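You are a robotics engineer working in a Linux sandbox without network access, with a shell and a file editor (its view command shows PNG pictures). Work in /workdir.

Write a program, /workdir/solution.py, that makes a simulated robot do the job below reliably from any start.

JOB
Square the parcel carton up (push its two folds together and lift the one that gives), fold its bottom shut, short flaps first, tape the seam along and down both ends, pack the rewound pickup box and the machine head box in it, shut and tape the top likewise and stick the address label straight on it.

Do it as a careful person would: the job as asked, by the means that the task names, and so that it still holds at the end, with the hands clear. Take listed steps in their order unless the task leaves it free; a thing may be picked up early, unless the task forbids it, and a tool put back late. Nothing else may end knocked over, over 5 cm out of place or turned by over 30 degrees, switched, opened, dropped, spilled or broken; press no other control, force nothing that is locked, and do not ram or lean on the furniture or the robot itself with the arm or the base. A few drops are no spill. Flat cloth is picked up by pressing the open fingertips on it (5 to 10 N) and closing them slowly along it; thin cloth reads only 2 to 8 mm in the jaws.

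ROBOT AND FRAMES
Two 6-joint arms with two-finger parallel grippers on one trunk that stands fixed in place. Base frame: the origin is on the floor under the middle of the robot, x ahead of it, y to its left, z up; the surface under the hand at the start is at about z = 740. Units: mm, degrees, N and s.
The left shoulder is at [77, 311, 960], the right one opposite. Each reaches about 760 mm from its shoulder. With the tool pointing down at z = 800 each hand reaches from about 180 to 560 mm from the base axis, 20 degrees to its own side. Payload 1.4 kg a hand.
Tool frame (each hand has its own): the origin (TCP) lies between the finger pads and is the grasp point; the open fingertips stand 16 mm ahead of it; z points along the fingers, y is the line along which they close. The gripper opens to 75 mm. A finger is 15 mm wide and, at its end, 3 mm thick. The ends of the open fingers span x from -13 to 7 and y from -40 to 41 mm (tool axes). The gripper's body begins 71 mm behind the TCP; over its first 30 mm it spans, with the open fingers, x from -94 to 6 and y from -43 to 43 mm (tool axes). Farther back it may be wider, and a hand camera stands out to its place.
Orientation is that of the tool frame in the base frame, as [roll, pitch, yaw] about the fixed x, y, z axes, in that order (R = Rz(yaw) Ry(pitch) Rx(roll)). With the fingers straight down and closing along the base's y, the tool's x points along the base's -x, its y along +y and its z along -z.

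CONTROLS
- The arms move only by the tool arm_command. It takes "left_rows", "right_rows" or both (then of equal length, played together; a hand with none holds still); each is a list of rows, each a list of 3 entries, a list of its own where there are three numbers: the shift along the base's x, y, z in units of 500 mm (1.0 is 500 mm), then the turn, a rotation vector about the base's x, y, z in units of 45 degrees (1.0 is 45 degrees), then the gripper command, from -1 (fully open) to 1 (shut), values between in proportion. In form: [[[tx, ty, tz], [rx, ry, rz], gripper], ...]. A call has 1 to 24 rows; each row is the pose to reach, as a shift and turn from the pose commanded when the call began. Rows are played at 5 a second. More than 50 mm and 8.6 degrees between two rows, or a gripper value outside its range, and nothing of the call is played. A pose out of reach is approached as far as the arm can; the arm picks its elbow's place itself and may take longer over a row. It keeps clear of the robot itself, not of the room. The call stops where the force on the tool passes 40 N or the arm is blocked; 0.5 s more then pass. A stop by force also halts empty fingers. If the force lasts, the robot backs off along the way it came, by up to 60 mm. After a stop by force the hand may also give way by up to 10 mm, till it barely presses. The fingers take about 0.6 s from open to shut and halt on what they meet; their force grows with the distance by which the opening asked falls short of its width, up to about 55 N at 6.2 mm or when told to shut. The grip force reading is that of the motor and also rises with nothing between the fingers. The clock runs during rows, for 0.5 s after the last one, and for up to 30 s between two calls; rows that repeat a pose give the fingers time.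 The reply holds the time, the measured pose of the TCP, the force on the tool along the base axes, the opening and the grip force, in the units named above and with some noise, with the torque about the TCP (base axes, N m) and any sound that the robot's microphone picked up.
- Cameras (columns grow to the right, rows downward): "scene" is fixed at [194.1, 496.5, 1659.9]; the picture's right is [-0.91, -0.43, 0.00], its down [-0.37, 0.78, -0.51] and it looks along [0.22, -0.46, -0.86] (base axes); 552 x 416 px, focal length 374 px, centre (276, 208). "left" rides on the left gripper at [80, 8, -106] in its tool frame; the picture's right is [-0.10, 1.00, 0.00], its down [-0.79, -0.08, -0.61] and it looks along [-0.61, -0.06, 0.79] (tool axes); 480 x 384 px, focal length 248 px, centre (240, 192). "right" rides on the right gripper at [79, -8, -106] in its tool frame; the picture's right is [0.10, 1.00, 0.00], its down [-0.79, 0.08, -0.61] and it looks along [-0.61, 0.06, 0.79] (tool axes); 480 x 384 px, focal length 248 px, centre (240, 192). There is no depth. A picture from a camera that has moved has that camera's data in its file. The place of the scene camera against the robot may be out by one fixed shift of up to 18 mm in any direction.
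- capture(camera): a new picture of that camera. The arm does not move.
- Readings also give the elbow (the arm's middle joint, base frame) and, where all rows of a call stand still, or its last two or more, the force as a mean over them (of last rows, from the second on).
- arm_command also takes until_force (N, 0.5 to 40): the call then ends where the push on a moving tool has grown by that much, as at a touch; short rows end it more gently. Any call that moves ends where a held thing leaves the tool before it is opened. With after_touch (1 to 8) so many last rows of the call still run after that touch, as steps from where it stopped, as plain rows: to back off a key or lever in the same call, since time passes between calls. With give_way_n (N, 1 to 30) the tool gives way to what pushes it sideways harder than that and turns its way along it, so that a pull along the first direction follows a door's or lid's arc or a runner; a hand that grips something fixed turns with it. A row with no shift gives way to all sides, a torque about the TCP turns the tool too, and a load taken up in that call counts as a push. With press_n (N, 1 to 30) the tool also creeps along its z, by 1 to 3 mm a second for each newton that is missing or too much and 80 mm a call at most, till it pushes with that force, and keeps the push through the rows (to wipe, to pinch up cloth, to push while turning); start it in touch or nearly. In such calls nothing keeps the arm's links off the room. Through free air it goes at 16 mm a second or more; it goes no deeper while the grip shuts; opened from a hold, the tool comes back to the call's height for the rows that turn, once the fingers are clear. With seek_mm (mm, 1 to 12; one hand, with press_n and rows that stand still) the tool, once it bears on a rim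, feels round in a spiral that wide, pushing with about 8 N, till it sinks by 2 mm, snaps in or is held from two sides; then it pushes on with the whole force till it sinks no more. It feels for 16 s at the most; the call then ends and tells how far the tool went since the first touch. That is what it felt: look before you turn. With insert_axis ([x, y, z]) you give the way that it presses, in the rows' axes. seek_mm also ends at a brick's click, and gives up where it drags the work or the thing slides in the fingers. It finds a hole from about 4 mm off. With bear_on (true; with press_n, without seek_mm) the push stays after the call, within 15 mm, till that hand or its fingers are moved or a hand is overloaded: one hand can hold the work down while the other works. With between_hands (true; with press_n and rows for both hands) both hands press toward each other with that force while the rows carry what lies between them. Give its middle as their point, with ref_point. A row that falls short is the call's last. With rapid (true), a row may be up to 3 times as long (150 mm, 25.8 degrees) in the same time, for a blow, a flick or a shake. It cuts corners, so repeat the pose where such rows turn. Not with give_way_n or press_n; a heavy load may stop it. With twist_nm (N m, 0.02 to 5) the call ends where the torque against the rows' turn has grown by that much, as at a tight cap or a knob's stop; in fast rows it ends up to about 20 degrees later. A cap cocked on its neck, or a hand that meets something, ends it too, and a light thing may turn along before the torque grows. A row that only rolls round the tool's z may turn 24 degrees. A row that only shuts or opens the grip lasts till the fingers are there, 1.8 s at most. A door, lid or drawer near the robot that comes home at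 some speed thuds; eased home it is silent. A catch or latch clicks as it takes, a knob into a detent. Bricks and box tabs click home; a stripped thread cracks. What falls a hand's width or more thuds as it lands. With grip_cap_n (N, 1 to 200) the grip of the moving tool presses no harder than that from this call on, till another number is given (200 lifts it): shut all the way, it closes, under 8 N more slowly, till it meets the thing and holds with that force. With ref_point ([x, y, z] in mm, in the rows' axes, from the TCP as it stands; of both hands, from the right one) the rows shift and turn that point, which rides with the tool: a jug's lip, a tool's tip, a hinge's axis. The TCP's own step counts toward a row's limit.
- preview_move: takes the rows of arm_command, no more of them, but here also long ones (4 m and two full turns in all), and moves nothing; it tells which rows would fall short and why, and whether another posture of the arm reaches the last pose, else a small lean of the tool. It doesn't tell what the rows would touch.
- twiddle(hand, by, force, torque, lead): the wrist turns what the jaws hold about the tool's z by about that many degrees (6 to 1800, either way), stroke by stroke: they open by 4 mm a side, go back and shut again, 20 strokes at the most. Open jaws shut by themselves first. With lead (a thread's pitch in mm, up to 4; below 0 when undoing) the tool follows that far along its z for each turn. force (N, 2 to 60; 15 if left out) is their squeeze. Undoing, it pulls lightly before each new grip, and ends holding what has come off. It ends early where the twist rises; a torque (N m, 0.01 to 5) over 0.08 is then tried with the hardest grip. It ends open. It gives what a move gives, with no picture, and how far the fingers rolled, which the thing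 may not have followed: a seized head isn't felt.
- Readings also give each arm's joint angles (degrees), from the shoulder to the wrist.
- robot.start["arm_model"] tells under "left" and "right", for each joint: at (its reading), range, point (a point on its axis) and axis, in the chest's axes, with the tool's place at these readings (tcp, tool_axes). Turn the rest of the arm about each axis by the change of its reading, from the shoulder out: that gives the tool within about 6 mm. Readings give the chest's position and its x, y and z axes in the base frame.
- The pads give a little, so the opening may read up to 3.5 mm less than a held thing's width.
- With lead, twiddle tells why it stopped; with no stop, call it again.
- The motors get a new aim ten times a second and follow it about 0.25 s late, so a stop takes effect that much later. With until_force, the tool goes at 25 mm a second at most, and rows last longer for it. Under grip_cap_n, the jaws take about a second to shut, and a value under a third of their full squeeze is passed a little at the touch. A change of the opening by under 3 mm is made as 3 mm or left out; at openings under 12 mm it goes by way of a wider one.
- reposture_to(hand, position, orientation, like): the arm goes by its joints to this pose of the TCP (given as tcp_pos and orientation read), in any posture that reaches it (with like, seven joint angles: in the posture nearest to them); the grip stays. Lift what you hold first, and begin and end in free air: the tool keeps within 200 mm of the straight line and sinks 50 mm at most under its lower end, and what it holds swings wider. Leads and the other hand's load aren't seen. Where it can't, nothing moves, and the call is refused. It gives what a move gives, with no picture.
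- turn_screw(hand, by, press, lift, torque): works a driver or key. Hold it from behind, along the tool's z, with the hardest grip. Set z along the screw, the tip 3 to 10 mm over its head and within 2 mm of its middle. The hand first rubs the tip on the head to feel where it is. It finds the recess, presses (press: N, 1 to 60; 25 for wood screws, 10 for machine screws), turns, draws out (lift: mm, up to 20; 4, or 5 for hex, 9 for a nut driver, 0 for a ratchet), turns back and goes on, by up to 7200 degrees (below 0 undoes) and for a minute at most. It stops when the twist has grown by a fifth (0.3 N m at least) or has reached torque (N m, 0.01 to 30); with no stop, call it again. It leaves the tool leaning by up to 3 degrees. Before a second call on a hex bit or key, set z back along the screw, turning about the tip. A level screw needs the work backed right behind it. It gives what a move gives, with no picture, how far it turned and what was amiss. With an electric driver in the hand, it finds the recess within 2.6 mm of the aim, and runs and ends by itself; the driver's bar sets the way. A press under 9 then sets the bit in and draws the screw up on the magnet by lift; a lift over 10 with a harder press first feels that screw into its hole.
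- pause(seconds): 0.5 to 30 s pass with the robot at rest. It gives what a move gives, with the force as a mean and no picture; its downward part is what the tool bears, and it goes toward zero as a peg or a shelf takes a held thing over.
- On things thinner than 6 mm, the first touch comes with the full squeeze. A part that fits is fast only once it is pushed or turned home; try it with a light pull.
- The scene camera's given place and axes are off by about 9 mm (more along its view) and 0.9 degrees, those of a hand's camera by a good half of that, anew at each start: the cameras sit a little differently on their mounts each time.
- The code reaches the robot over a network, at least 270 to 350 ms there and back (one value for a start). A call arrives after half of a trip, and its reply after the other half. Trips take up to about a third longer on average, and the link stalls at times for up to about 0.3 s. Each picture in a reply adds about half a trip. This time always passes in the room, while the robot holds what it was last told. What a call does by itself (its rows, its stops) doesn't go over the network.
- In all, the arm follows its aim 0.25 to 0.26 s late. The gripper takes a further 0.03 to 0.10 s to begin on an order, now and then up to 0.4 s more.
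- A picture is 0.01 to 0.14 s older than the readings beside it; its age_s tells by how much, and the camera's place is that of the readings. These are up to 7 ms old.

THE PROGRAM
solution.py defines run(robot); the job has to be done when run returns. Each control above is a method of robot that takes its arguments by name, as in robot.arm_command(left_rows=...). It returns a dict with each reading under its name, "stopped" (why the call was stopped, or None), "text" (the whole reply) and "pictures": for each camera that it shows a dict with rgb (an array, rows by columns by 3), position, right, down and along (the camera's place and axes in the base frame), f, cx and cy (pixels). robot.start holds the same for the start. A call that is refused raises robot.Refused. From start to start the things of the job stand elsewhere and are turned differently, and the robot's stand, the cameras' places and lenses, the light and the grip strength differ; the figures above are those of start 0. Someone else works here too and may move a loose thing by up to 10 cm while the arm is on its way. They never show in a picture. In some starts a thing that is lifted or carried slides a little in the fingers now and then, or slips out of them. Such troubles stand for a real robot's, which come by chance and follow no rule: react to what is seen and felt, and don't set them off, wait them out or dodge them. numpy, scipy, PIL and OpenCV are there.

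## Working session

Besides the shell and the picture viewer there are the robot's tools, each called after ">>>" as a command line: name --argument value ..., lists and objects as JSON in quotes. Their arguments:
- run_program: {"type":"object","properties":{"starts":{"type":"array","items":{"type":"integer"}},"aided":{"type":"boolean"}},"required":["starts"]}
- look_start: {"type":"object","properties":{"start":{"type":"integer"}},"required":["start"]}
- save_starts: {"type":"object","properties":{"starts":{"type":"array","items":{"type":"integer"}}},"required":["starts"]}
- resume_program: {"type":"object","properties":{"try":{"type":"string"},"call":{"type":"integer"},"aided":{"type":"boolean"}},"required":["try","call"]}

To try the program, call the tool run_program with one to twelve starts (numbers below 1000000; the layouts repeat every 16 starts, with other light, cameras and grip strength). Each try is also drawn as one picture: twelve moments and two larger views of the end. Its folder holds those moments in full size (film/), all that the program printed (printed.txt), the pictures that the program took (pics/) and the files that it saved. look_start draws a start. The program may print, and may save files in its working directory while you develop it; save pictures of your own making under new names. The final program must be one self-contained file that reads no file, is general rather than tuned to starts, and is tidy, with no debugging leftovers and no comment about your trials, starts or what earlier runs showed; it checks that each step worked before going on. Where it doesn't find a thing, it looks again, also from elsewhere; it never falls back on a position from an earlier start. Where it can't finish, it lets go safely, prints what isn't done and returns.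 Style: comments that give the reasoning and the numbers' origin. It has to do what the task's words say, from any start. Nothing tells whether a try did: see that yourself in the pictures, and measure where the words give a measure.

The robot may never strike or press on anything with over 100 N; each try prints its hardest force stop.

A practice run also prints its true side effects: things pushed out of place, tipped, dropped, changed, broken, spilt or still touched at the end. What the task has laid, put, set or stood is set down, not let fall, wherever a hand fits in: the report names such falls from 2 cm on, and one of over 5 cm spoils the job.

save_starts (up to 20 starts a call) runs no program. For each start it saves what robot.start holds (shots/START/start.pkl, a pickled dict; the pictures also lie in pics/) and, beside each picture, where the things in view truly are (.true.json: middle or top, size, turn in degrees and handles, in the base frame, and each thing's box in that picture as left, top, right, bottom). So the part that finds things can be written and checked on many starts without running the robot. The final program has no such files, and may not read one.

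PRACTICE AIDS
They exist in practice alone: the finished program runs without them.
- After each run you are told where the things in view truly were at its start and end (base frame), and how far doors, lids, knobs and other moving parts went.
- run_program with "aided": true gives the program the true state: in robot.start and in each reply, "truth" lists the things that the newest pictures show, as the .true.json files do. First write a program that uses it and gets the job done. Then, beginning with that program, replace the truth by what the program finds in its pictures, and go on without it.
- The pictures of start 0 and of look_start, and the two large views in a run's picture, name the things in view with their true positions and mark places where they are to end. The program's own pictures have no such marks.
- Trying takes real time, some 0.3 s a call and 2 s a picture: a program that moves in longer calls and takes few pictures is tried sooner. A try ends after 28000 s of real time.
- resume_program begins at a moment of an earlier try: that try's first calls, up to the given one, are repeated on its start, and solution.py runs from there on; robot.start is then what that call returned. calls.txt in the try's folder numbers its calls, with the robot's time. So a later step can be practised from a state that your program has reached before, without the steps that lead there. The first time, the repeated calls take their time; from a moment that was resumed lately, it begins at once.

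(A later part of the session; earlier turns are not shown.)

```bash
cd /workdir; sed -n 440,860p job.py
```

```text
            self.note(f'closing {newtons} {width():.0f} {tips()["right"][2] - height:.1f}')
            # The arms give by about a millimetre for each newton.
            if flat and (width() < 338 - newtons or tips()['right'][2] > height + 6.5):
                raise Trouble(SLIPPED)
        if flat:
            before = width()
            for angles in (3, 6, 10), (14, 18), (22, 26):
                both(*[(angle, newtons, -1) for angle in angles])
                self.note(f'closing lift {before - width():.0f}')
                if before - width() > 7:
                    break
            else:
                raise Trouble(STIFF)
        both(*[(angle, newtons, 0) for angle, newtons in [(34, 9), (44, 5), (58, 4), (72, 3), (84, 3)] if angle > first])
        self.note('opened')

        # The creases spring back by 47 degrees, so the walls are bent on to their stop at 135. The left hand
        # has to make way for that; the right one bears down, so that the table holds the carton.
        both((92, 3, 4), (102, 2.5, 10))
        self.note('upright')
        self.move('left', Way(push=FREE))
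        away = self.want['left'].p + unit((BASE['left'] - self.want['left'].p) * V(1, 1, 0)) * 70 - right * 40 + Z * 130
        self.move('left', backed(self.want['left'], 25), Way(away), step=25)
        self.move('right', *[fold_way(self.flat, 'right', option['right'], fold['right'], *stage)
                             for stage in [(110, 1.5, 10), (120, 1, 9), (128, 1, 8), (137, 1, 10), (137, 1, 10)]], step=7)
        self.note('overbent')
        last = [fold_way(self.flat, 'right', option['right'], fold['right'], angle) for angle in (125, 105, 85)]
        self.move('right', *[raised(way, up) for way, up in zip(last, (5, 12, 25))], raised(last[-1], 60), step=12)
        self.flat, self.angle = Pose(self.flat.p - right * 10, self.flat.R), 87
        self.things['carton'] = grown(tube(self.flat, self.angle), 15)

    # ------------------------------------------------------------ turning the carton

    def stand_up(self):
        """Lifts the lying carton by its upper flap and stands it on the work spot, that flap's end up."""
        shape, forward = self.carton[2:], heading(self.seam - 90)
        # With its flaps open below, it hangs less steeply than it is held, and lands beyond the aim.
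        goal = self.spot - forward * (HALF[1] + CARD / 2 + self.carton.foot - ON_BOTTOM)

        def standing_up(along, skew, sign, raised_by, bent, tilts=(0, 25, 50, 70, 90)):
            edge, az = self.carton.at(0, HALF[1] + CARD / 2, -self.carton.foot), azimuth(self.carton.R[:, 0])
            ways = []
            for tilt in tilts:
                k = np.clip((tilt - 8) / 56, 0, 1)
                lift = np.interp(tilt, (0, 20, 64, 74), (0, 15, 15, 0))
                carton = tipped(edge + (goal - edge) * k + Z * lift, az + (self.seam - az) * k, tilt, *shape)
                ways.append(carton.pinch('far', np.interp(tilt, (0, 70), (-raised_by, bent)), along, skew, sign))
            return ways

        def stand(*option):
            ways = standing_up(*option)
            level = Way(self.carton.pinch('far', -5, *option[:3]).p, ways[0].R, 75, FREE)
            return [backed(level, 55), level, *ways, ways[-1]._replace(p=ways[-1].p + forward * 15 + Z * 25)]

        def cost(along, skew, sign, raised_by, bent):
            return abs(along) / 8 + abs(skew) / 15 + raised_by / 5 + bent / 3

        options = grid((-25, 0, 25), range(-45, 46, 15), (1, -1), (20, 32, 44), (0, 8, 16))
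        touched = [[self.carton.flap_box('far', 0)]] * 2 + [[]] * 6
        for _ in range(2):
            easy = [stand(*option) for option in options if option[3] < 40]
            away = self.carton.at(0, -HALF[1] + 12, HALF[2] + FLAP), -self.carton.R[:, 2] * 45
            if (self.rate('right', easy, self.room('carton'), touched).max() > 9 or self.carton.c[0] > 430
                    or self.push_plan(*away, rated=True) < 3):
                break
            self.push(*away)
            self.carton = self.carton._replace(c=self.carton.c - self.carton.R[:, 2] * 45)
            self.find_carton()
            touched = [[self.carton.flap_box('far', 0)]] * 2 + [[]] * 6
        option = self.plan('right', stand, options, self.room('carton'), touched, cost)
        self.go('right', stand(*option)[0])
        self.confirm('carton')
        before, level, first = stand(*option)[:3]
        self.move('right', before, level, first._replace(opening=75), step=12)
        self.pinch('right')
        self.note('pinched')
        self.load['right'] = 2.0, V(0, 0, 0)
        self.move('right', *standing_up(*option, tilts=range(5, 71, 5)), step=15)
        self.note('hanging')
        self.load['right'] = 0.0, V(0, 0, 0)
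        self.move('right', *standing_up(*option, tilts=(74, 78, 82)), step=8)
        # Where the hanging edge has landed isn't known: go on forward and down till the hand sinks no more.
        lowest = standing_up(*option)[-1].p[2]
        for _ in range(14):
            height, way = self.pose('right')[0][2], self.want['right']
            p = way.p + forward * 13
            p[2] = max(p[2] - 12, height - 15)
            self.move('right', Way(p), step=6)
            self.note('landing')
            if height - self.pose('right')[0][2] < 3 and height < lowest + 28:
                break
        self.move('right', Way(self.pose('right')[0] - forward * 10))
        # Folding the short flaps will turn it back by some degrees.
        goal = self.on_spot()._replace(R=Rz(self.seam + 3)).pinch('far', option[4], *option[:3])
        self.drag(goal._replace(p=goal.p - forward * 15))
        self.flaps, self.pinched = dict.fromkeys(SIDES, 0), {'far'}

    def pinch(self, hand):
        """Shuts the jaws on a flap; the pads give, so its 3.5 mm read as about 2."""
        self.grip(hand, 0)
        if not .9 < self.opening(hand) < 9:
            raise Trouble(f'the {hand} hand has missed the flap')

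    def on_spot(self):
        return self.carton._replace(c=self.spot + Z * self.carton.foot, R=Rz(self.seam))

    def drag(self, goal):
        """Slides the carton by the pinched flap, lifted a little so that it can't tip, and lets go."""
        here = self.want['right']
        goal = Way(V(*goal.p[:2], here.p[2]), goal.R, 0, FREE)
        lift = wrench(Z * 1.5 + unit(goal.p - here.p) * .7)
        self.move('right', *[raised(way, 6)._replace(push=lift) for way in (here, goal)], goal, goal, step=10, turn=3)
        self.note('dragged')
        self.grip('right', 50)
        self.move('right', raised(self.want['right'], 25), backed(raised(self.want['right'], 25), 25), step=20)
        self.carton = self.on_spot()
        self.things['carton'] = [self.carton.block()]

    def bring_to_spot(self, degrees=9):
        """Puts the open carton right if it stands too far off for the arms."""
        def dragging(side, skew, sign):
            ways = [carton.pinch(side, self.flaps[side], 0, skew, sign) for carton in (self.carton, self.on_spot())]
            return [raised(ways[0], 45, 60), *ways, raised(ways[1], 45, 60)]

        for _ in range(2):
            off = self.carton.c - self.on_spot().c
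            if np.linalg.norm(off) < 28 and abs(azimuth(self.carton.R[:, 0]) - azimuth(BASE['left'] - self.carton.c) - 1) < degrees:
                return
            option = self.plan('right', dragging, grid(('near', 'far'), range(-45, 46, 15), (1, -1)), self.room('carton'),
                               cost=lambda side, skew, sign: abs(skew) / 15)
            self.go('right', dragging(*option)[0])
            self.confirm('carton')
            self.move('right', dragging(*option)[1]._replace(opening=60), step=15)
            self.pinch('right')
            self.drag(dragging(*option)[2])
            self.pinched.add(option[0])
            self.find_carton()

    def swing(self, az):
        """Turns the carton to the right on the table: pushed at its left end, it pivots on the right one."""
        carton = self.carton
        turn, pivot = az - azimuth(carton.R[:, 0]), carton.top(-105, 0)
        contact = carton.top(92, HALF[1] + CARD / 2 + 3, -22) - pivot

        def swinging(skew, tilt, roll):
            return [at_tip(pivot + Rz(angle) @ contact, tool(az - 80 + skew, tilt, roll))
                    for angle in np.linspace(7, turn, 5)]

        option = self.plan('right', swinging, grid((-30, 0, 30), (20, 30, 40), (-90, 0, 90)), self.room('carton'),
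                           [[carton.block(CARD)]] + [[]] * 4, lambda skew, tilt, roll: abs(skew) / 10 + abs(tilt - 30) / 5)
        ways = swinging(*option)
        self.go('right', raised(ways[0], 40))
        self.move('right', *ways, step=9)
        self.move('right', backed(ways[-2], 10), raised(ways[-2], 50), step=20)
        self.carton = carton._replace(c=pivot + Rz(turn) @ (carton.c - pivot), R=Rz(az))
        self.things['carton'] = grown([self.carton.block(CARD)], 10)

    def roll_over(self):
        """Lays the carton on its far wall. It hangs from two pads on its end walls, near the upper
        near edge, and turns between them by its own weight. Only the pads grip on card, not the
        fingers' backs, so each hand is open and bears with the inner edge of its lower fingertip."""
        carton = self.carton
        az, pivot = azimuth(carton.R[:, 0]), V(0, HALF[1] + CARD / 2 - 22, ON_BOTTOM - 1 - 36)
        last_az, start = 102, carton.at(*pivot)
        edge = self.spot - heading(last_az - 90) * 70
        arm = carton.R.T @ (start - carton.at(0, -HALF[1] - CARD / 2, -ON_FLAPS))

        def landing(angle):
            return edge + Rz(last_az) @ exp(X * angle) @ arm

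        high = TABLE + np.linalg.norm(arm) + 18
        stations = [(start, az), (start + Z * 25, az), (V(*start[:2], high) + heading(az - 90) * 30, az),
                    (V(*landing(52)[:2], high), last_az), *[(landing(a), last_az) for a in (62, 72, 81, 90)]]

        def pad(hand, option, station, gap=0, newtons=0, lift=0):
            (swing, roll), (p, az) = option, station
            out = heading(az) * (1 if hand == 'left' else -1)
            R = exp(heading(az) * swing) @ tool(azimuth(-out), 48, roll)
            return at_tip(p + out * (HALF[0] + CARD / 2 + gap), R, Z * lift - out * newtons, 75,
                          V(0, 37.5 * np.sign(R[:, 1] @ out), 16))

        grips = {}
        for hand in HANDS:
            def rolling(*option):
                return [pad(hand, option, stations[0], 25), *[pad(hand, option, s) for s in stations[::2]],
                        pad(hand, option, stations[-1], 25)]

            grips[hand] = self.plan(hand, rolling, grid(range(-50, 21, 10), (90, -90)), self.room('carton'),
                                    cost=lambda swing, roll: abs(swing + 15) / 10)
            self.go(hand, pad(hand, grips[hand], stations[0], 25))
        self.confirm('carton')

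        def both(*stages, step=10):
            self.move_both(*[[pad(h, grips[h], *stage) for stage in stages] for h in HANDS], step=step, turn=3)

        both((stations[0], 0, 0), (stations[0], 0, 7), step=7)
        self.note('squeezed')
        both(*[(s, 0, 7, 1.3) for s in stations[1:3]], step=7)
        self.note('lifted')
        both((stations[3], 0, 7, 1.3))
        self.note('carried')
        both(*[(s, 0, 7, .5) for s in stations[4:]], ((stations[-1][0] - Z * 5, last_az), 0, 7), step=8)
        self.note('laid')
        both((stations[-1], 0, 0), (stations[-1], 25, 0), ((stations[-1][0] + Z * 40, last_az), 35, 0), step=15)
        self.carton = tipped(edge + heading(last_az - 90) * (ON_FLAPS + ON_BOTTOM), last_az, 0, ON_BOTTOM,
                             -carton.skew)
        self.things['carton'] = [self.carton.block()]

    # ------------------------------------------------------------ folding shut

    def card(self, *skip):
        """The standing carton's walls and flaps."""
        return self.carton.walls() + [self.carton.flap_box(side, angle)
                                      for side, angle in self.flaps.items() if side not in skip]

    def bending(self, side, angle, along, skew, sign, moment):
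        """Turns a long flap in a pinch, with the crease's moment (N m), and holds the carton down by its hinge."""
        way, (hinge, F) = self.carton.pinch(side, angle, along, skew, sign), self.carton.flap(side, 0)
        force = -Z * 3 if angle > 0 else -Z * 7 + F[:, 1] * moment / .16
        return way._replace(push=wrench(force, hinge + self.carton.R[:, 0] * along * .8 - way.p)
                            + np.r_[0, 0, 0, F[:, 0] * moment])

    def flare(self, side):
        """A long flap that leans in by 2.5 degrees stops the short ones dead, so one that has been
        pinched is bent outward. It springs back to about a third."""
        def flaring(*option):
            ways = [self.carton.pinch(side, angle, *option) for angle in (0, -26, -10)]
            return [backed(ways[0], 50, 50), *ways, backed(ways[-1], 50, 45)]

        hand = 'left' if side == 'far' else 'right'
        options = grid((75,), range(-75, -29, 15), (1, -1)) if side == 'far' else grid((0, -50), range(-45, 46, 15), (1, -1))
        self.things['carton'] = self.card()
        option = self.plan(hand, flaring, options, self.room('carton') + self.arm(OTHER[hand]), self.card(side))
        self.go(hand, flaring(*option)[0])
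        self.confirm('carton')
        self.move(hand, *[way._replace(opening=50) for way in flaring(*option)[:2]], step=15)
        self.pinch(hand)
        self.move(hand, *[self.bending(side, angle, *option, moment) for angle, moment in
                          [(0, 0), (-10, -.2), (-18, -.24), (-26, -.26)]], step=8, turn=4)
        self.note('flared')
        self.move(hand, self.bending(side, -10, *option, 0), turn=6)
        self.let_go(hand)
        self.flaps[side] = -8
        self.things['carton'] = self.card()

    def fold_far(self):
        """Pushes the far flap shut with the left fingertip while the right hand holds the carton. The tip
        slides on card, so it pushes along the flap's normal, and never gets far ahead of the flap."""
        carton, first = self.carton, self.flaps['far']
        hinge, inward = carton.flap('far', 0)[0], carton.R[:, 1]

        def way(option, angle, newtons=0):
            az, tilt, roll, rise = option
            R = tool(azimuth(inward) + az, tilt * (1 - rise * np.clip(angle / 90, 0, 1)), roll)
            return at_tip(hinge + carton.flap('far', angle)[1] @ V(0, 3, 60) + carton.R[:, 0] * 60, R,
                          -carton.flap('far', max(angle - 10, 0))[1][:, 1] * newtons)

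        angles = np.linspace(first - 24, 90, 5)

        def folding(*option):
            return [way(option, angle) for angle in angles]

        options = grid(range(-90, 91, 15), (30, 40, 50, 60), range(-150, 181, 30), (0, .3, .6))
        touched = [self.card('far') + [carton.flap_box('far', max(angle, first))] for angle in angles]
        option = self.plan('left', folding, options, self.room('carton') + self.arm('right'), touched,
                           lambda *option: np.linalg.norm(log(way(option, 90).R @ self.straddle(0, 0, 18).R.T)) / 20)
        self.things['carton'] = self.card()
        self.go('left', way(option, first - 24))
        self.against('left', [way(option, first - 8), way(option, first + 4, 3), way(option, first + 14, 5)])
        newtons, angle = 5, first
        while newtons < 10:
            tip = self.pose('left')[0] + self.pose('left')[1] @ TIP - hinge - self.error('right')[0] * V(1, 1, 0)
            before, angle = angle, np.degrees(np.arctan2(tip @ inward, tip[2])) + 3
            self.note(f'closing far {angle:.0f} {newtons}')
            if angle > 76:
                break
            newtons += angle < before + 7
            self.against('left', [way(option, min(angle + 20, 90), newtons)], step=6)
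        else:
            raise Trouble('the far flap does not fold')
        self.against('left', [way(option, 90, 6)], step=6)
        self.flaps['far'] = 90
        self.note('folded far')

    def flap_way(self, side, option, angle, tilt, by_tip, force=0 * Z):
        """The right hand on a flap: with its tip on the face, or with the sloping back of its fingers on the edge."""
        extra, yaw, lean, off = option
        (hinge, F), inward = self.carton.flap(side, angle), -self.carton.R @ SIDES[side]
        R = exp(inward * lean) @ tool(azimuth(inward) + yaw, tilt + extra)
        point, radius = (V(0, 0, 16), by_tip) if by_tip else (V(-26, 0, -11), FLAP)
        return at_tip(hinge + F @ V(off, 2, radius), R, inward * force[0] + Z * force[2], tip=point)

    def fold_short(self, side):
        """A level push on a flap slides or shears the open carton, and a fingertip slips on a steep one.
        So the back of the fingers bears down on the flap's edge, which also holds the carton to the table.
        From there the flap springs back to 45 degrees; the tip bends it on to 120, and it stays at 65."""
        # Angle of the flap, tilt of the hand, the tip's distance from the hinge; level and downward force.
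        by_edge = [(0, -14, 0, 0, 0), (5, -14, 0, 2, 5.5), (15, -14, 0, 1.4, 5.3), (28, -18, 0, .7, 5),
                   (45, -27, 0, .3, 4), (62, -36, 0, 0, 3.5), (80, -38, 0, 0, 4)]
        by_tip = [(46, -2, 60, 0, 0), (58, -2, 60, .6, 1.5), (74, -2, 60, .5, 3.2), (90, -2, 60, 0, 3.7),
                  (106, -2, 60, -.3, 4.2), (122, -2, 60, -.6, 4.6)]

        def ways(option, stages):
            return [self.flap_way(side, option, *stage[:3], V(stage[3], 0, -stage[4])) for stage in stages]

        def folding(*option):
            return [raised(ways(option, by_edge[:1])[0], 25), *ways(option, by_edge[::2] + by_tip[::5])]

        options = grid((-6, 0, 6), (-24, -12, 0, 12), range(-30, 31, 6), range(-30, 31, 10))
        option = self.plan('right', folding, options, self.room('carton') + self.arm('left'),
                           [self.carton.flap_box(other, self.flaps[other]) for other in ('near', 'far')],
                           lambda extra, yaw, lean, off: abs(extra) / 3 + abs(yaw) / 8 + abs(lean) / 10 + abs(off) / 15)
        self.things['carton'] = self.card()
        self.go('right', folding(*option)[0])
        self.confirm('carton')
        if self.flaps[side] < 40:
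            self.move('right', folding(*option)[0], *ways(option, by_edge), step=7, turn=4)
            self.note('folding 80')
            self.move('right', raised(self.want['right'], 10), raised(self.want['right'], 45), step=15)
        self.move('right', raised(ways(option, by_tip)[0], 25), step=15)
        self.move('right', *ways(option, by_tip), step=7)
        self.note('folded ' + side)
        back = [way._replace(push=FREE) for way in ways(option, by_tip)[:-4:-1]]
        self.move('right', *back[1:], raised(back[-1], 70), step=15)
        self.flaps[side] = 65
        self.things['carton'] = self.card()

    def fold_near(self):
        """Like a short flap, with a crease half as long again. The far flap ends the first go at 60 degrees."""
        by_edge = [(0, -8, 0, 0, 0), (5, -8, 0, 4, 8), (15, -8, 0, 3.2, 8), (28, -10, 0, 2, 7.5), (44, -14, 0, 1.3, 6),
                   (60, -18, 0, .8, 5.5)]
        by_tip = [(28, 14, 64, 0, 0), (40, 14, 64, 1.6, 1.6), (54, 16, 63, 2.2, 3.4), (70, 20, 61, 1.5, 4.6),
                  (90, 26, 58, .3, 6)]

        def ways(option, stages):
            return [self.flap_way('near', option, *stage[:3], V(stage[3], 0, -stage[4])) for stage in stages]

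        def folding(*option):
            return [raised(ways(option, by_edge[:1])[0], 25), *ways(option, by_edge[1::2] + by_tip[::2])]

        options = grid((0, 6, 12), (-15, 0, 15), range(-30, 31, 6), range(-80, 11, 10))
        left = self.arm('left', self.want['left'], self.straddle(0), self.straddle(0, 0, 18))
        option = self.plan('right', folding, options, self.room('carton') + left,
                           [self.carton.flap_box('far', self.flaps['far'])],
                           lambda extra, yaw, lean, off: extra / 3 + abs(yaw) / 8 + abs(lean) / 6 + abs(off + 30) / 15)
        self.things['carton'] = self.card()
        self.go('right', folding(*option)[0])
        self.against('right', ways(option, by_edge), step=7)
        self.note('folding 60')
        start = ways(option, by_tip)[0]
        self.against('right', [raised(self.want['right'], 8), raised(self.want['right'], 45), raised(start, 25), start], step=15)
        self.note('folding 28')
        self.against('right', ways(option, by_tip[:3]), step=6)
        self.note('folding 54')
        self.against('right', ways(option, by_tip[3:]), step=6)
        self.flaps['near'] = 90
        self.note('folded near')

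    def let_go(self, hand):
        self.move(hand, Way(push=FREE))
        self.grip(hand, 45)
        self.move(hand, backed(self.want[hand], 60), step=15)

    def shut(self):
        """Folds the long flaps over the short ones; ends with the left hand across the seam."""
        # The carton slides at 1 N, so the left hand holds it by the far flap's corner.
        def corner(skew, sign):
            ways = [self.carton.pinch('far', angle, 88, skew, sign) for angle in (self.flaps['far'], 45)]
            return [backed(ways[0], 55, 50), *ways]

        option = self.plan('left', corner, grid((-55, -65, -75), (1, -1)), self.room('carton'),
                           [self.carton.flap_box('near', 0)], lambda skew, sign: abs(skew + 65) / 5)
        self.go('left', corner(*option)[0])
        self.confirm('carton')
        carton, t = self.carton, self.carton.R[:, 0]
        self.move('left', *[way._replace(opening=50) for way in corner(*option)[:2]], step=15)
        self.pinch('left')
        self.move('left', Way(push=wrench(-Z * 3)))
        self.note('corner')

        # A long flap jams on short ones that stand up. The finger's fin is long enough to hold
        # both down, till the far flap has come over them.
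        def fin(yaw, lean, off, up, newtons=0):
            along = Rz(yaw) @ t
            R = exp(-along * lean) @ tool(azimuth(along), 42, 180)
            p = carton.at(0, off, HALF[2] - 2 + up) + along * 57 - R @ V(-7, 0, 16)
            return Way(p, R, 0, wrench(-Z * newtons, R @ V(-50, 0, -22)))

        def flattening(*option):
            return [fin(*option, up) for up in (75, 40, -4)]

        touched = [carton.flap_box('near', 0), carton.flap_box('far', 40)]
        fins = self.plan('right', flattening, grid(range(-24, 13, 6), range(0, 31, 5), range(-8, 25, 4)),
                         self.room('carton') + self.arm('left'), touched, lambda yaw, lean, off: abs(yaw) / 8 + lean / 8)
        self.go('right', fin(*fins, 75))
        self.move('right', fin(*fins, 40), fin(*fins, -4, 4), step=10)
        self.note('flattened')

        def turned(angle, moment):
            return self.bending('far', angle, 88, *option, moment)

        self.move('left', *[turned(angle, .22) for angle in (10, 20, 32, 42)], step=8, turn=4)
        self.move('right', fin(*fins[:2], fins[2] + 5, 20), fin(*fins[:2], fins[2] + 10, 75), step=15)
        self.move('left', turned(45, .25), turn=4)
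        self.flaps.update(left=86, right=86, far=45)
        self.note('latched')

        self.fold_near()
        press = self.want['right']
        self.move_both([turned(45, 0)._replace(push=FREE), turned(25, 0)._replace(push=FREE)],
                       [press._replace(push=wrench(-Z * 11, press.R @ TIP))], turn=5)
        self.flaps['far'] = 25
        self.let_go('left')
        self.fold_far()

        # A finger that slid over the seam would catch on the near flap's edge, so it comes down from above.
        self.move_both([self.straddle(6, 0, 18, opening) for opening in (0, 14, 22, 30, 38, 44, 50, 50)]
                       + [self.straddle(7), self.straddle(16)], [self.want['right']], step=4, turn=5)
        self.move('right', Way(push=FREE))
        self.move('right', backed(raised(self.want['right'], 30), 40), step=20)
        self.things['carton'], self.seam_held = [carton.block(CARD)], False
```

```bash
cd /workdir; sed -n 860,1290p job.py
```

```text
        self.things['carton'], self.seam_held = [carton.block(CARD)], False
        self.note('shut')

    # ------------------------------------------------------------ the tape gun

    def gun_way(self, gun, force=0 * Z):
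        hand = within(gun, self.hold)
        return Way(*hand, 0, wrench(force, gun.p - hand.p))

    def held_gun(self):
        return within(Pose(*self.pose('right')), inverse(self.hold))

    def take_gun(self, grip):
        self.go('right', backed(Way(*within(self.gun, grip), 60), 60))
        self.confirm('gun')
        self.move('right', backed(Way(*within(self.gun, grip), 60), -3), step=15)
        self.grip('right', 0)
        hold = within(inverse(self.gun), Pose(*self.pose('right')))
        self.hold = Pose(V(hold.p[0], grip.p[1], hold.p[2]), grip.R)
        self.load['right'] = GUN_WEIGHT, (GUN_MIDDLE - self.hold.p) @ self.hold.R
        self.carries['right'] = (GUN_BALLS[:, :3] - self.hold.p) @ self.hold.R, GUN_BALLS[:, 3]
        del self.things['gun']
        self.shift('right', Z * 35, step=10)
        self.note('gun taken')

    def put_gun(self, gun):
        way = self.gun_way(gun)
        self.go('right', raised(way, 35))
        self.move('right', raised(way, 8), raised(way, -2), step=7)
        self.load['right'], self.carries['right'] = (0.0, 0 * Z), None
        self.move('right', way, way)
        self.grip('right', 60)
        self.move('right', backed(way, 65, 60), step=20)
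        self.gun = gun
        self.things['gun'] = gun_boxes(gun)
        self.note('gun put')

    def turn_gun(self):
        """The wrist can hold the gun to the seam only with the camera toward its nose, and can't
        take it like that as it lies. So the gun is first turned to lie across the arm."""
        home = self.gun_home = self.gun
        self.carrying = next((grip for grip in CARRYING if ik('right', *within(home, grip))[1] > 16), CARRYING[-1])
        handle = within(home, self.carrying).p
        flat = self.best_pushes('gun')[2]
        spare = [Box(self.spot, Rz(self.seam), (227, 157, 400)),
                 Box(flat.p + flat.R @ V(243, 0, 0), flat.R, (80, 200, 400))]

        def laid(dx, dy, yaw):
            return Pose(handle + V(dx, dy, 0) - Rz(yaw) @ self.carrying.p, Rz(yaw))

        def turning(*option):
            return [Way(*within(laid(*option), grip), 60) for grip in (self.carrying, TAPING)]

        def cost(dx, dy, yaw):
            gun = laid(dx, dy, yaw)
            balls = gun.p + GUN_BALLS[:, :3] @ gun.R.T
            return (np.hypot(dx, dy) / 40 + max(20 - clearance(balls, GUN_BALLS[:, 3], self.room('gun'), 0), 0) * 2
                    + max(70 - clearance(balls, GUN_BALLS[:, 3], spare, 0), 0) / 2
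                    + max(self.edge + 15 - balls[0, 0], 0))

        options = grid(range(-100, 61, 20), range(-220, 61, 20), range(-20, 91, 10))
        self.gun_rest = laid(*self.plan('right', turning, options, self.room('gun'), cost=cost))
        self.take_gun(self.carrying)
        self.put_gun(self.gun_rest)

    def straddle(self, newtons, up=0, lean=0, opening=50):
        """The left hand, open, on both long flaps; when it leans, on the far one alone."""
        R = exp(self.carton.R[:, 0] * lean) @ tool(azimuth(-self.carton.R[:, 0]), 42)
        tip = V(0, -opening / 2 * np.sign(R[:, 1] @ self.carton.R[:, 1]), 16)
        way = at_tip(self.carton.top(60, -21, up), R, -Z * newtons, opening, tip)
        return way if lean else way._replace(push=wrench(-Z * newtons, R @ TIP))

    def tape(self):
        """Lays strips till one has gone on in one piece from end to end."""
        for _ in range(3):
            self.stretch = .1
            try:
                return self.lay_strip()
            except Trouble as trouble:
                self.note(f'closing trouble {trouble}')
                if self.carries['right'] is None:
                    raise
                # Drawn well away, the tape tears off.
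                gun = self.held_gun()
                along = (gun.p - self.carton.c) @ self.carton.R[:, 0]
                away = self.carton.R[:, 0] * np.sign(along) * 30 * (abs(along) > 105)
                self.move('right', Way(self.pose('right')[0] + away, push=FREE), step=15)
                if self.seam_held:
                    self.move('left', Way(push=FREE))
                    self.move('left', raised(self.want['left'], 30), step=15)
                    self.park('left', self.carton.c)
                self.shift('right', Z * (self.carton.top(0, 0, 90) - gun.p)[2], step=20)
                if self.seam_held:
                    self.go('right', self.gun_way(taping(self.carton, -170, 40, 80)))
                    self.find_carton('left')
                    self.go('left', self.straddle(0, 35))
                    self.move('left', self.straddle(0), self.straddle(16), step=10)
            finally:
                self.stretch = .06
        raise Trouble('the seam is not taped')

    def lay_strip(self):
        """Up the right end, along the seam and down the left end, while the left hand holds the carton.
        The tape sticks under 5 N, and tears if the roller skips some 30 mm."""
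        self.confirm('carton')
        carton, t = self.carton, self.carton.R[:, 0]
        side, end = cross(Z, t), HALF[0] + CARD / 2 + ROLLER
        aim = V(0, 0, 0)

        def at(along, up, tilt, force=0 * Z):
            gun = taping(carton, along, up, tilt)
            return self.gun_way(Pose(gun.p + aim, gun.R), force)

        def place():
            return (self.held_gun().p - aim - carton.top(0, 0)) @ carton.R

        def roll(*ways, astray=32):
            stopped = self.against('right', ways)
            self.note('roll', place(), self.roller_offset(False), self.exerted('right', -self.hold.p @ self.hold.R) @ carton.R)
            wanted = within(Pose(*self.want['right'][:2]), inverse(self.hold)).p
            if stopped or np.linalg.norm(self.held_gun().p - wanted) > astray or np.linalg.norm(aim) > 50:
                raise Trouble('the roller has left the seam')

        self.go('right', at(-end - 30, -55, 80))
        aim -= side * (self.roller_offset()[1] - place()[1])
        self.sounds = []
        roll(at(-end - 15, -55, 80))
        roll(at(-end, -55, 80), at(-end, -55, 80, t * 6.5))
        wall = t * (place()[0] + end)
        aim += wall
        roll(at(-end, -38, 80, t * 6.5 + Z), at(-end, -18, 80, t * 6.5 + Z))
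        if not self.heard('rip'):
            raise Trouble('the tape does not stick')
        # The roller may bear down only once it is over the corner.
        roll(at(-end, -8, 79, t * 5 + Z), at(-end, 3, 78, t * 3 + Z))
        while place()[0] < -end + 11:
            roll(at(-end + 6, ROLLER + 2, 76, t * 2), at(-end + 12, ROLLER + 1, 75, t * 1.5))
            aim += (t + Z) * 3 * (place()[0] < -end + 11)
        roll(at(-end + 15, ROLLER, 74, t - Z * 2), at(-end + 15, ROLLER, 74, t - Z * 6))
        aim += Z * (place()[2] - ROLLER) - wall * .7
        roll(at(-75, ROLLER, 72, t - Z * 5.5), at(-40, ROLLER, 70, t - Z * 5.5))
        if not self.heard('rip'):
            raise Trouble('the tape does not stick')
        aim -= side * (self.roller_offset()[1] - place()[1])

        # The tape now holds the flaps, and the left hand makes way: it holds the carton down beside the seam.
        self.seam_held = True
        ahead = [at(along, up, tilt, force) for along, up, tilt, force in
                 [(-40, ROLLER, 70, -Z * 5), (20, ROLLER, 60, -Z * 5), (70, ROLLER, 48, -Z * 5), (100, ROLLER, 42, -Z * 4),
                  (end + 6, ROLLER, 41, t - Z * 4), (end, -55, 37, -t * 6), (end + 30, -58, 70, 0 * Z)]]
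        guns = [box for way in ahead for box in gun_boxes(within(Pose(*way[:2]), inverse(self.hold)))]

        def pressing(along, off, az, tilt, roll):
            return [at_tip(carton.top(along, -off, up), tool(az, tilt, roll), -Z * 16 * (not up)) for up in (30, 0)]

        options = grid((0, 25, 50), (58,), range(-135, -59, 15), (35, 45, 55, 65), range(-120, 61, 30))
        option = self.plan('left', pressing, options, self.room('carton') + guns + grown(self.arm('right', *ahead), 8),
                           [carton.block(CARD)], lambda along, off, az, tilt, roll: along / 8 + tilt / 20, then=ahead)
        above, press = pressing(*option)
        self.move('left', Way(push=FREE))
        self.move('left', raised(self.want['left'], 30), step=15)
        self.go('left', above)
        self.move('left', press._replace(push=FREE), press, step=10)
        self.note('held down')

        roll(*[at(along, ROLLER, tilt, t - Z * 5.5) for along, tilt in [(0, 64), (40, 55), (75, 47)]])
        roll(at(90, ROLLER, 43, t - Z * 4))
        # The far corner is felt for: there the roller drops, on an arc about the wrist. Pressed to
        # the wall before it touches, it would swing back up on that arc.
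        aim += Z * (place()[2] - ROLLER)
        for along in np.arange(97, end + 30, 6):
            roll(*[at(along, ROLLER, 41, t - Z * 4)] * 2, astray=55)
            if place()[2] < ROLLER - 6:
                break
        aim += t * (along - 2 - (end - ROLLER))
        roll(at(end + 10, -13, 39), at(end - 2, -13, 38))
        for newtons in 1.5, 3, 6:
            roll(at(end - 2 * (newtons < 2), -13, 37, -t * newtons))
            aim += t * (place()[0] - end) - Z * max(place()[2] + 13, 0)
        roll(at(end, -28, 37, -t * 6 - Z), at(end, -42, 37, -t * 6 - Z))
        torn = self.heard('snap')
        # Raising the handle brings the blade down on the tape.
        for tilt in 37, 46, 53, 60, 68:
            roll(at(end, -52, tilt, -t * 6))
            if self.heard('snap'):
                break
        roll(at(end, -52, tilt), at(end + 40, -52, tilt))
        if torn:
            raise Trouble('the tape has torn')
        self.move('left', Way(push=FREE))
        self.move('left', above, step=15)
        self.park('left', carton.c)
        self.move('right', at(end + 40, 60, tilt), at(0, 80, 75), step=25)
        self.note('taped')

    # ------------------------------------------------------------ packing

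    def take_box(self, hand, name, grip):
        self.go(hand, self.taking(hand, self.goods[name], grip)[0])
        self.confirm(name)
        self.move(hand, *self.taking(hand, self.goods[name], grip)[:2], step=12)
        self.grip(hand, GOODS[name][1] - 8)
        self.hold = hold = box_grip(*grip[:4])  # a box that is taken aslant comes straight in the jaws
        corners = np.array(grid((-.5, .5), (-.5, .5), (-1, 0))) * GOODS[name]
        self.carries[hand] = (corners - hold.p) @ hold.R, np.zeros(8)
        self.load[hand] = BOX_WEIGHT, (corners.mean(0) - hold.p) @ hold.R
        del self.things[name]
        self.move(hand, Way(self.taking(hand, self.goods[name], grip)[2].p), step=15)
        self.note('box taken')

    def put_box(self, hand, name, course, opening):
        ways = [Way(*within(box, self.hold), self.want[hand].opening, FREE) for box in course]
        way, box = ways[-1], course[-1]
        self.go(hand, ways[0])
        self.move(hand, *ways[:-1], raised(way, 20), step=18)
        self.move(hand, raised(way, -4), step=6)
        self.load[hand], self.carries[hand] = (0.0, 0 * Z), None
        self.move(hand, raised(way, -4), raised(way, -4))
        self.note('box down')
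        self.grip(hand, opening)
        self.move(hand, raised(way, 30, opening), step=10)
        self.move(hand, *[w._replace(opening=opening) for w in ways[-2::-1]], step=20)
        self.goods[name] = box
        self.things[name] = [box_of(name, box)]
        self.note('box put')

    def taking(self, hand, box, grip):
        """Over the box, at it, and lifted. Upward the reach gets shorter, so the hand draws in a little."""
        way = Way(*within(box, box_grip(*grip)), 75)
        inward = unit((BASE[hand] - way.p) * V(1, 1, 0))
        return [backed(way, 36), way, way._replace(p=way.p + Z * 28 + inward * 4)]

    def rate_taking(self, name, hand, grip, places=None):
        paths = [self.taking(hand, box, grip) for box in places or [self.goods[name]]]
        return np.minimum(self.rate(hand, paths, self.room(name, 'board'), self.things['board']), 20)

    def pack(self, name, off):
        """The two boxes go in side by side. The hand, 194 mm long with its camera, must keep between
        the short flaps; it may lean toward the middle, off the long wall."""
        carton, size = self.carton, GOODS[name]
        self.things['carton'] = self.card()
        boxes, turns = self.room('carton', *GOODS), grid((0, 180), range(-20, 9, 4))

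        def course(lean, roll, along, turn, end, tip):
            grip = box_grip(lean, roll, along, turn)
            P, radii = hand_points('right', 60)
            x = (grip.p + P @ grip.R.T)[:, 0]
            middle = (max(size[0] / 2, (x + radii).max()) + min(-size[0] / 2, (x - radii).min())) / 2
            return [Pose(carton.at(-middle * cos(end), off * k, size[2] + CARD + 5 - HALF[2] + up),
                         carton.R @ exp(X * tip * k) @ Rz(end))
                    for up, k in [(184, .3), (125, .45), (62, 1), (0, 1)]]

        def packing(*option):
            return [Way(*within(box, box_grip(*option[:4])), 60) for box in course(*option)]

        def ease(hand, grip):
            return max((self.rate_taking(name, hand, (*grip, aslant))[0] - abs(aslant) / 3, aslant)
                       for aslant in (0, -10, 10))

        room = {(hand, grip): self.rate(hand, [packing(*grip, *turn) for turn in turns], boxes, self.card()).max()
                for hand, grip in grid(HANDS, PACKING_GRIPS)}
        packers = [packer for packer in room if room[packer] > min(max(room.values()), 6) - 3]
        if max(ease(*packer)[0] for packer in packers) < 9:
            self.bring_near(name, packers)
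        hand, grip = max(packers, key=lambda packer: min(ease(*packer)[0], 15) + room[packer] - packer[1][0] / 10)
        option = self.plan(hand, packing, [(*grip, *turn) for turn in turns], boxes, self.card())
        score, aslant = ease(hand, grip)
        self.planned(hand, ease, (aslant,), score)
        self.park(OTHER[hand], carton.c, self.goods[name].p,
                  ways=packing(*option)[:1] + self.taking(hand, self.goods[name], grip))
        self.take_box(hand, name, (*grip, aslant))
        self.put_box(hand, name, course(*option), size[1] + 10)

    def bring_near(self, name, packers):
        """Sets a box down, on the table or the board, where one of these hands and grips can take it."""
        size, board = GOODS[name], self.things['board'][0]
        places = np.random.default_rng(0).uniform((self.edge + 25, -220, 0), (680, 400, 360), (5000, 3))
        axes = Rotation.from_euler('z', places[:, 2:], degrees=True).as_matrix()

        def corners(scale):
            outline = np.array(grid((-.5, 0, .5), (-.5, .5), (0,))) * size * (*scale, 0)
            return (places * V(1, 1, 0) + Z * (TABLE + 6))[:, None] + outline @ np.swapaxes(axes, 1, 2)

        on_board = box_distance(corners((.6, .9)), board).max(1) < 0
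        outside = corners((1.15, 1.8)) + Z * 14 * on_board[:, None, None]
        free = (clearance(outside, 0, self.room(name), 0) > 5) & (corners((.6, 1))[..., 0].min(1) > self.edge)
        places = [Pose(V(x, y, TABLE + size[2] + board.size[2] * up), R)
                  for (x, y, _), R, up in zip(places[free], axes[free], on_board[free])]
        then = np.max([self.rate_taking(name, *packer, places) for packer in packers], 0)
        good = np.flatnonzero(then > then.max() - 8)
        places, then = [places[i] for i in good], then[good]

        def first(hand, grip):
            lean, _, along, _, aslant = grip
            return self.rate_taking(name, hand, grip)[0], abs(lean) / 12 + abs(along) / 10 + abs(aslant) / 3

        def best_place(hand, grip):
            score, cost = first(hand, grip)
            there = np.minimum(then, self.rate_taking(name, hand, grip[:4], places))
            merit = (min(score, there.max()) + there - cost
                     - [np.linalg.norm(box.p - self.goods[name].p) / 150 for box in places])
            return merit.max(), min(score, there[merit.argmax()]), merit.argmax(), hand, grip

        options = grid(HANDS, grid((-15, 0, 15, 28, 40, 50), (0,), (0, -25), (0, 180), (0, -12, 12)))
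        options.sort(key=lambda option: -np.subtract(*first(*option)))
        _, score, place, hand, grip = max(best_place(*option) for option in options[:8])
        place = places[place]
        self.planned(hand, best_place, (*place.p, azimuth(place.R[:, 0]), *grip), score)
        self.park(OTHER[hand], self.goods[name].p, place.p, ways=self.taking(hand, place, grip))
        self.take_box(hand, name, grip)
        self.put_box(hand, name, [Pose(place.p + Z * 28, place.R), place], 75)

    # ------------------------------------------------------------ the label

    def stick_label(self):
        """Peels the label off by the end that overhangs the feeder's lip, and lays it on a long flap."""
        def grip(skew, tilt, roll, back=0):
            """In the label's frame, x toward the feeder. The lip lies 20 mm from the free end."""
            tip = V(-43 - 6.5 * abs(sin(skew)), -np.clip(skew / 60, -1, 1) * 20, 0) - heading(skew) * back
            return Pose(*at_tip(tip, tool(skew, tilt, roll))[:2])

        def target(along, flap, turn):
            return Pose(self.carton.top(along, flap * 28), self.carton.R @ Rz(turn))

        def labelling(*option):
            take = Way(*within(self.label, grip(*option[:3])), 30)
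            lay = Way(*within(target(*option[3:]), grip(*option[:3])), 30)
            return [Way(*within(self.label, grip(*option[:3], 45)), 30), take, raised(take, 70),
                    raised(lay, 70), raised(lay, 18)]

        def best_hand():
            scores = {hand: self.rate(hand, [labelling(*o) for o in options], self.room('carton'),
                                      self.things['carton']).max() for hand in HANDS}
            return max((min(scores[hand], 10), hand == 'left', hand) for hand in HANDS)

        # Coming from the side, the finger's straight edge has to face the feeder.
        options = [o for o in grid(range(-105, 106, 15), (45, 58, 70), (90, -90), (-40, 0, 40), (1, -1), (0, 180))
                   if o[0] * o[2] <= 0]
        for _ in range(3):
            if best_hand()[0] > 6:
                break
            self.swing(azimuth(self.carton.R[:, 0]) - 25)
            self.find_carton()
        carton, hand = self.carton, best_hand()[2]
        boxes, near = self.room('carton'), self.things['carton']
        option = self.plan(hand, labelling, options, boxes, near,
                           lambda skew, tilt, roll, along, *_: abs(skew) / 30 + (70 - tilt) / 6 + abs(along) / 15)
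        self.park(OTHER[hand], carton.c, self.label.p, ways=labelling(*option)[2:4])
        self.go(hand, labelling(*option)[0])
        self.confirm('label')
        self.move(hand, *labelling(*option)[:2], step=10)
        self.note('at label')
        self.grip(hand, 0)
        away = -self.label.R[:, 0]
        self.shift(hand, away * 30 + Z * 45, step=6)
        self.shift(hand, away * 30 + Z * 50, step=15)
        self.note('peeled')
        hold = grip(*option[:3])
        corners = np.array(grid((-57, 57), (-38, 38), (0,))) - np.outer([0, 0, 1, 1], Z * 65)
        self.carries[hand] = (corners - hold.p) @ hold.R, np.zeros(4)
        goal = target(*option[3:])
        lay, back = Way(*within(goal, hold), 0, FREE), -goal.R[:, 0]
        self.go(hand, raised(lay, 85)._replace(p=lay.p + Z * 85 - back * 15))
        self.note('over')
        self.move(hand, Way(lay.p + Z * 55 - back * 15), Way(lay.p + Z * 25 - back * 4), Way(lay.p + Z * 8), step=6)
        self.note('laid')
        self.carries[hand] = None
        self.grip(hand, 14)
        self.shift(hand, -lay.R[:, 2] * V(1, 1, 0) * 30, step=6)
        self.shift(hand, Z * 60, step=20)
        self.note('released')

        def dabbing(az, tilt, roll):
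            return [at_tip(goal.p + goal.R @ V(x, y, up), tool(az, tilt, roll), -Z * 6 * (not up))
                    for x, y in [(40, 0), (0, 0), (-42, 0), (-42, 24), (-42, -24)] for up in (12, 0, 12)]

        option = self.plan(hand, dabbing, grid(range(-180, 180, 30), (15, 30, 45), (-90, 0, 90)),
                           boxes + self.arm(OTHER[hand]), near,
                           lambda az, tilt, roll: tilt / 10)
        self.go(hand, raised(dabbing(*option)[0], 20))
        self.move(hand, *dabbing(*option), step=12)
        self.shift(hand, Z * 50)
        self.note('labelled')

    # ------------------------------------------------------------ the whole job

    def choose_spot(self):
        """Both arms work best on a carton near the robot, its seam about toward the left shoulder.
        It must stand on the table, clear of the board, with room for the gun at its left end."""
        def seam(x, y):
            return azimuth(BASE['left'] - V(x, y, 0)) + 1

        def cost(x, y):
            outline = V(x, y, TABLE + 10) + np.array(grid((-114, 0, 114), (-79, 0, 79), (0,))) @ Rz(seam(x, y)).T
            nose = V(x, y, TABLE + 40) + heading(seam(x, y)) * 150
            tight = (max(32 - clearance(outline, 0, self.things['board'], 0), 0)
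                     + max(55 - clearance(np.vstack([nose, outline]), 0, self.things['feeder'], 0), 0))
            return np.hypot(x - 157, y) + 10 * tight

        x, y = min(grid(max(self.edge + 92, 360) + V(0, 15, 30), range(-300, -119, 10)), key=lambda o: cost(*o))
        self.spot, self.seam = V(x, y, TABLE), seam(x, y)

    def steps(self):
        def return_gun():
            self.take_gun(self.carrying)
            self.put_gun(self.gun_home)

        def put_gun():
            self.put_gun(self.gun_rest)

        def flare():
            for side in sorted(self.pinched):
                self.flare(side)
                self.pinched.remove(side)
            self.find_carton()

        def short(n):
            return [(f'flare{n}', flare), (f'left{n}', lambda: self.fold_short('left')), (f'findl{n}', self.find_carton),
                    (f'right{n}', lambda: self.fold_short('right')), (f'findr{n}', self.find_carton),
                    (f'placer{n}', lambda: self.bring_to_spot(4.5))]

        pickup, heads = GOODS
        return [('survey', self.survey), ('spot', self.choose_spot), ('turn gun', self.turn_gun),
                ('square', self.square_up), ('stand1', self.stand_up),
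                ('find2', self.find_carton), ('place1', self.bring_to_spot), *short(1), ('shut1', self.shut), ('take1', lambda: self.take_gun(TAPING)), ('tape1', self.tape), ('gun1', put_gun),
                ('find3', self.find_carton), ('swing', lambda: self.swing(98)), ('find3b', self.find_carton),
                ('roll', self.roll_over), ('find4', self.find_carton),
                ('stand2', self.stand_up), ('find5', self.find_carton), ('place2', self.bring_to_spot),
                ('pack1', lambda: self.pack(heads, -30)), ('pack2', lambda: self.pack(pickup, 23)),
                ('find6', self.find_carton), *short(2), ('shut2', self.shut), ('take2', lambda: self.take_gun(TAPING)), ('tape2', self.tape), ('gun2', put_gun),
                ('gun3', return_gun), ('find7', self.find_carton), ('label', self.stick_label)]
```

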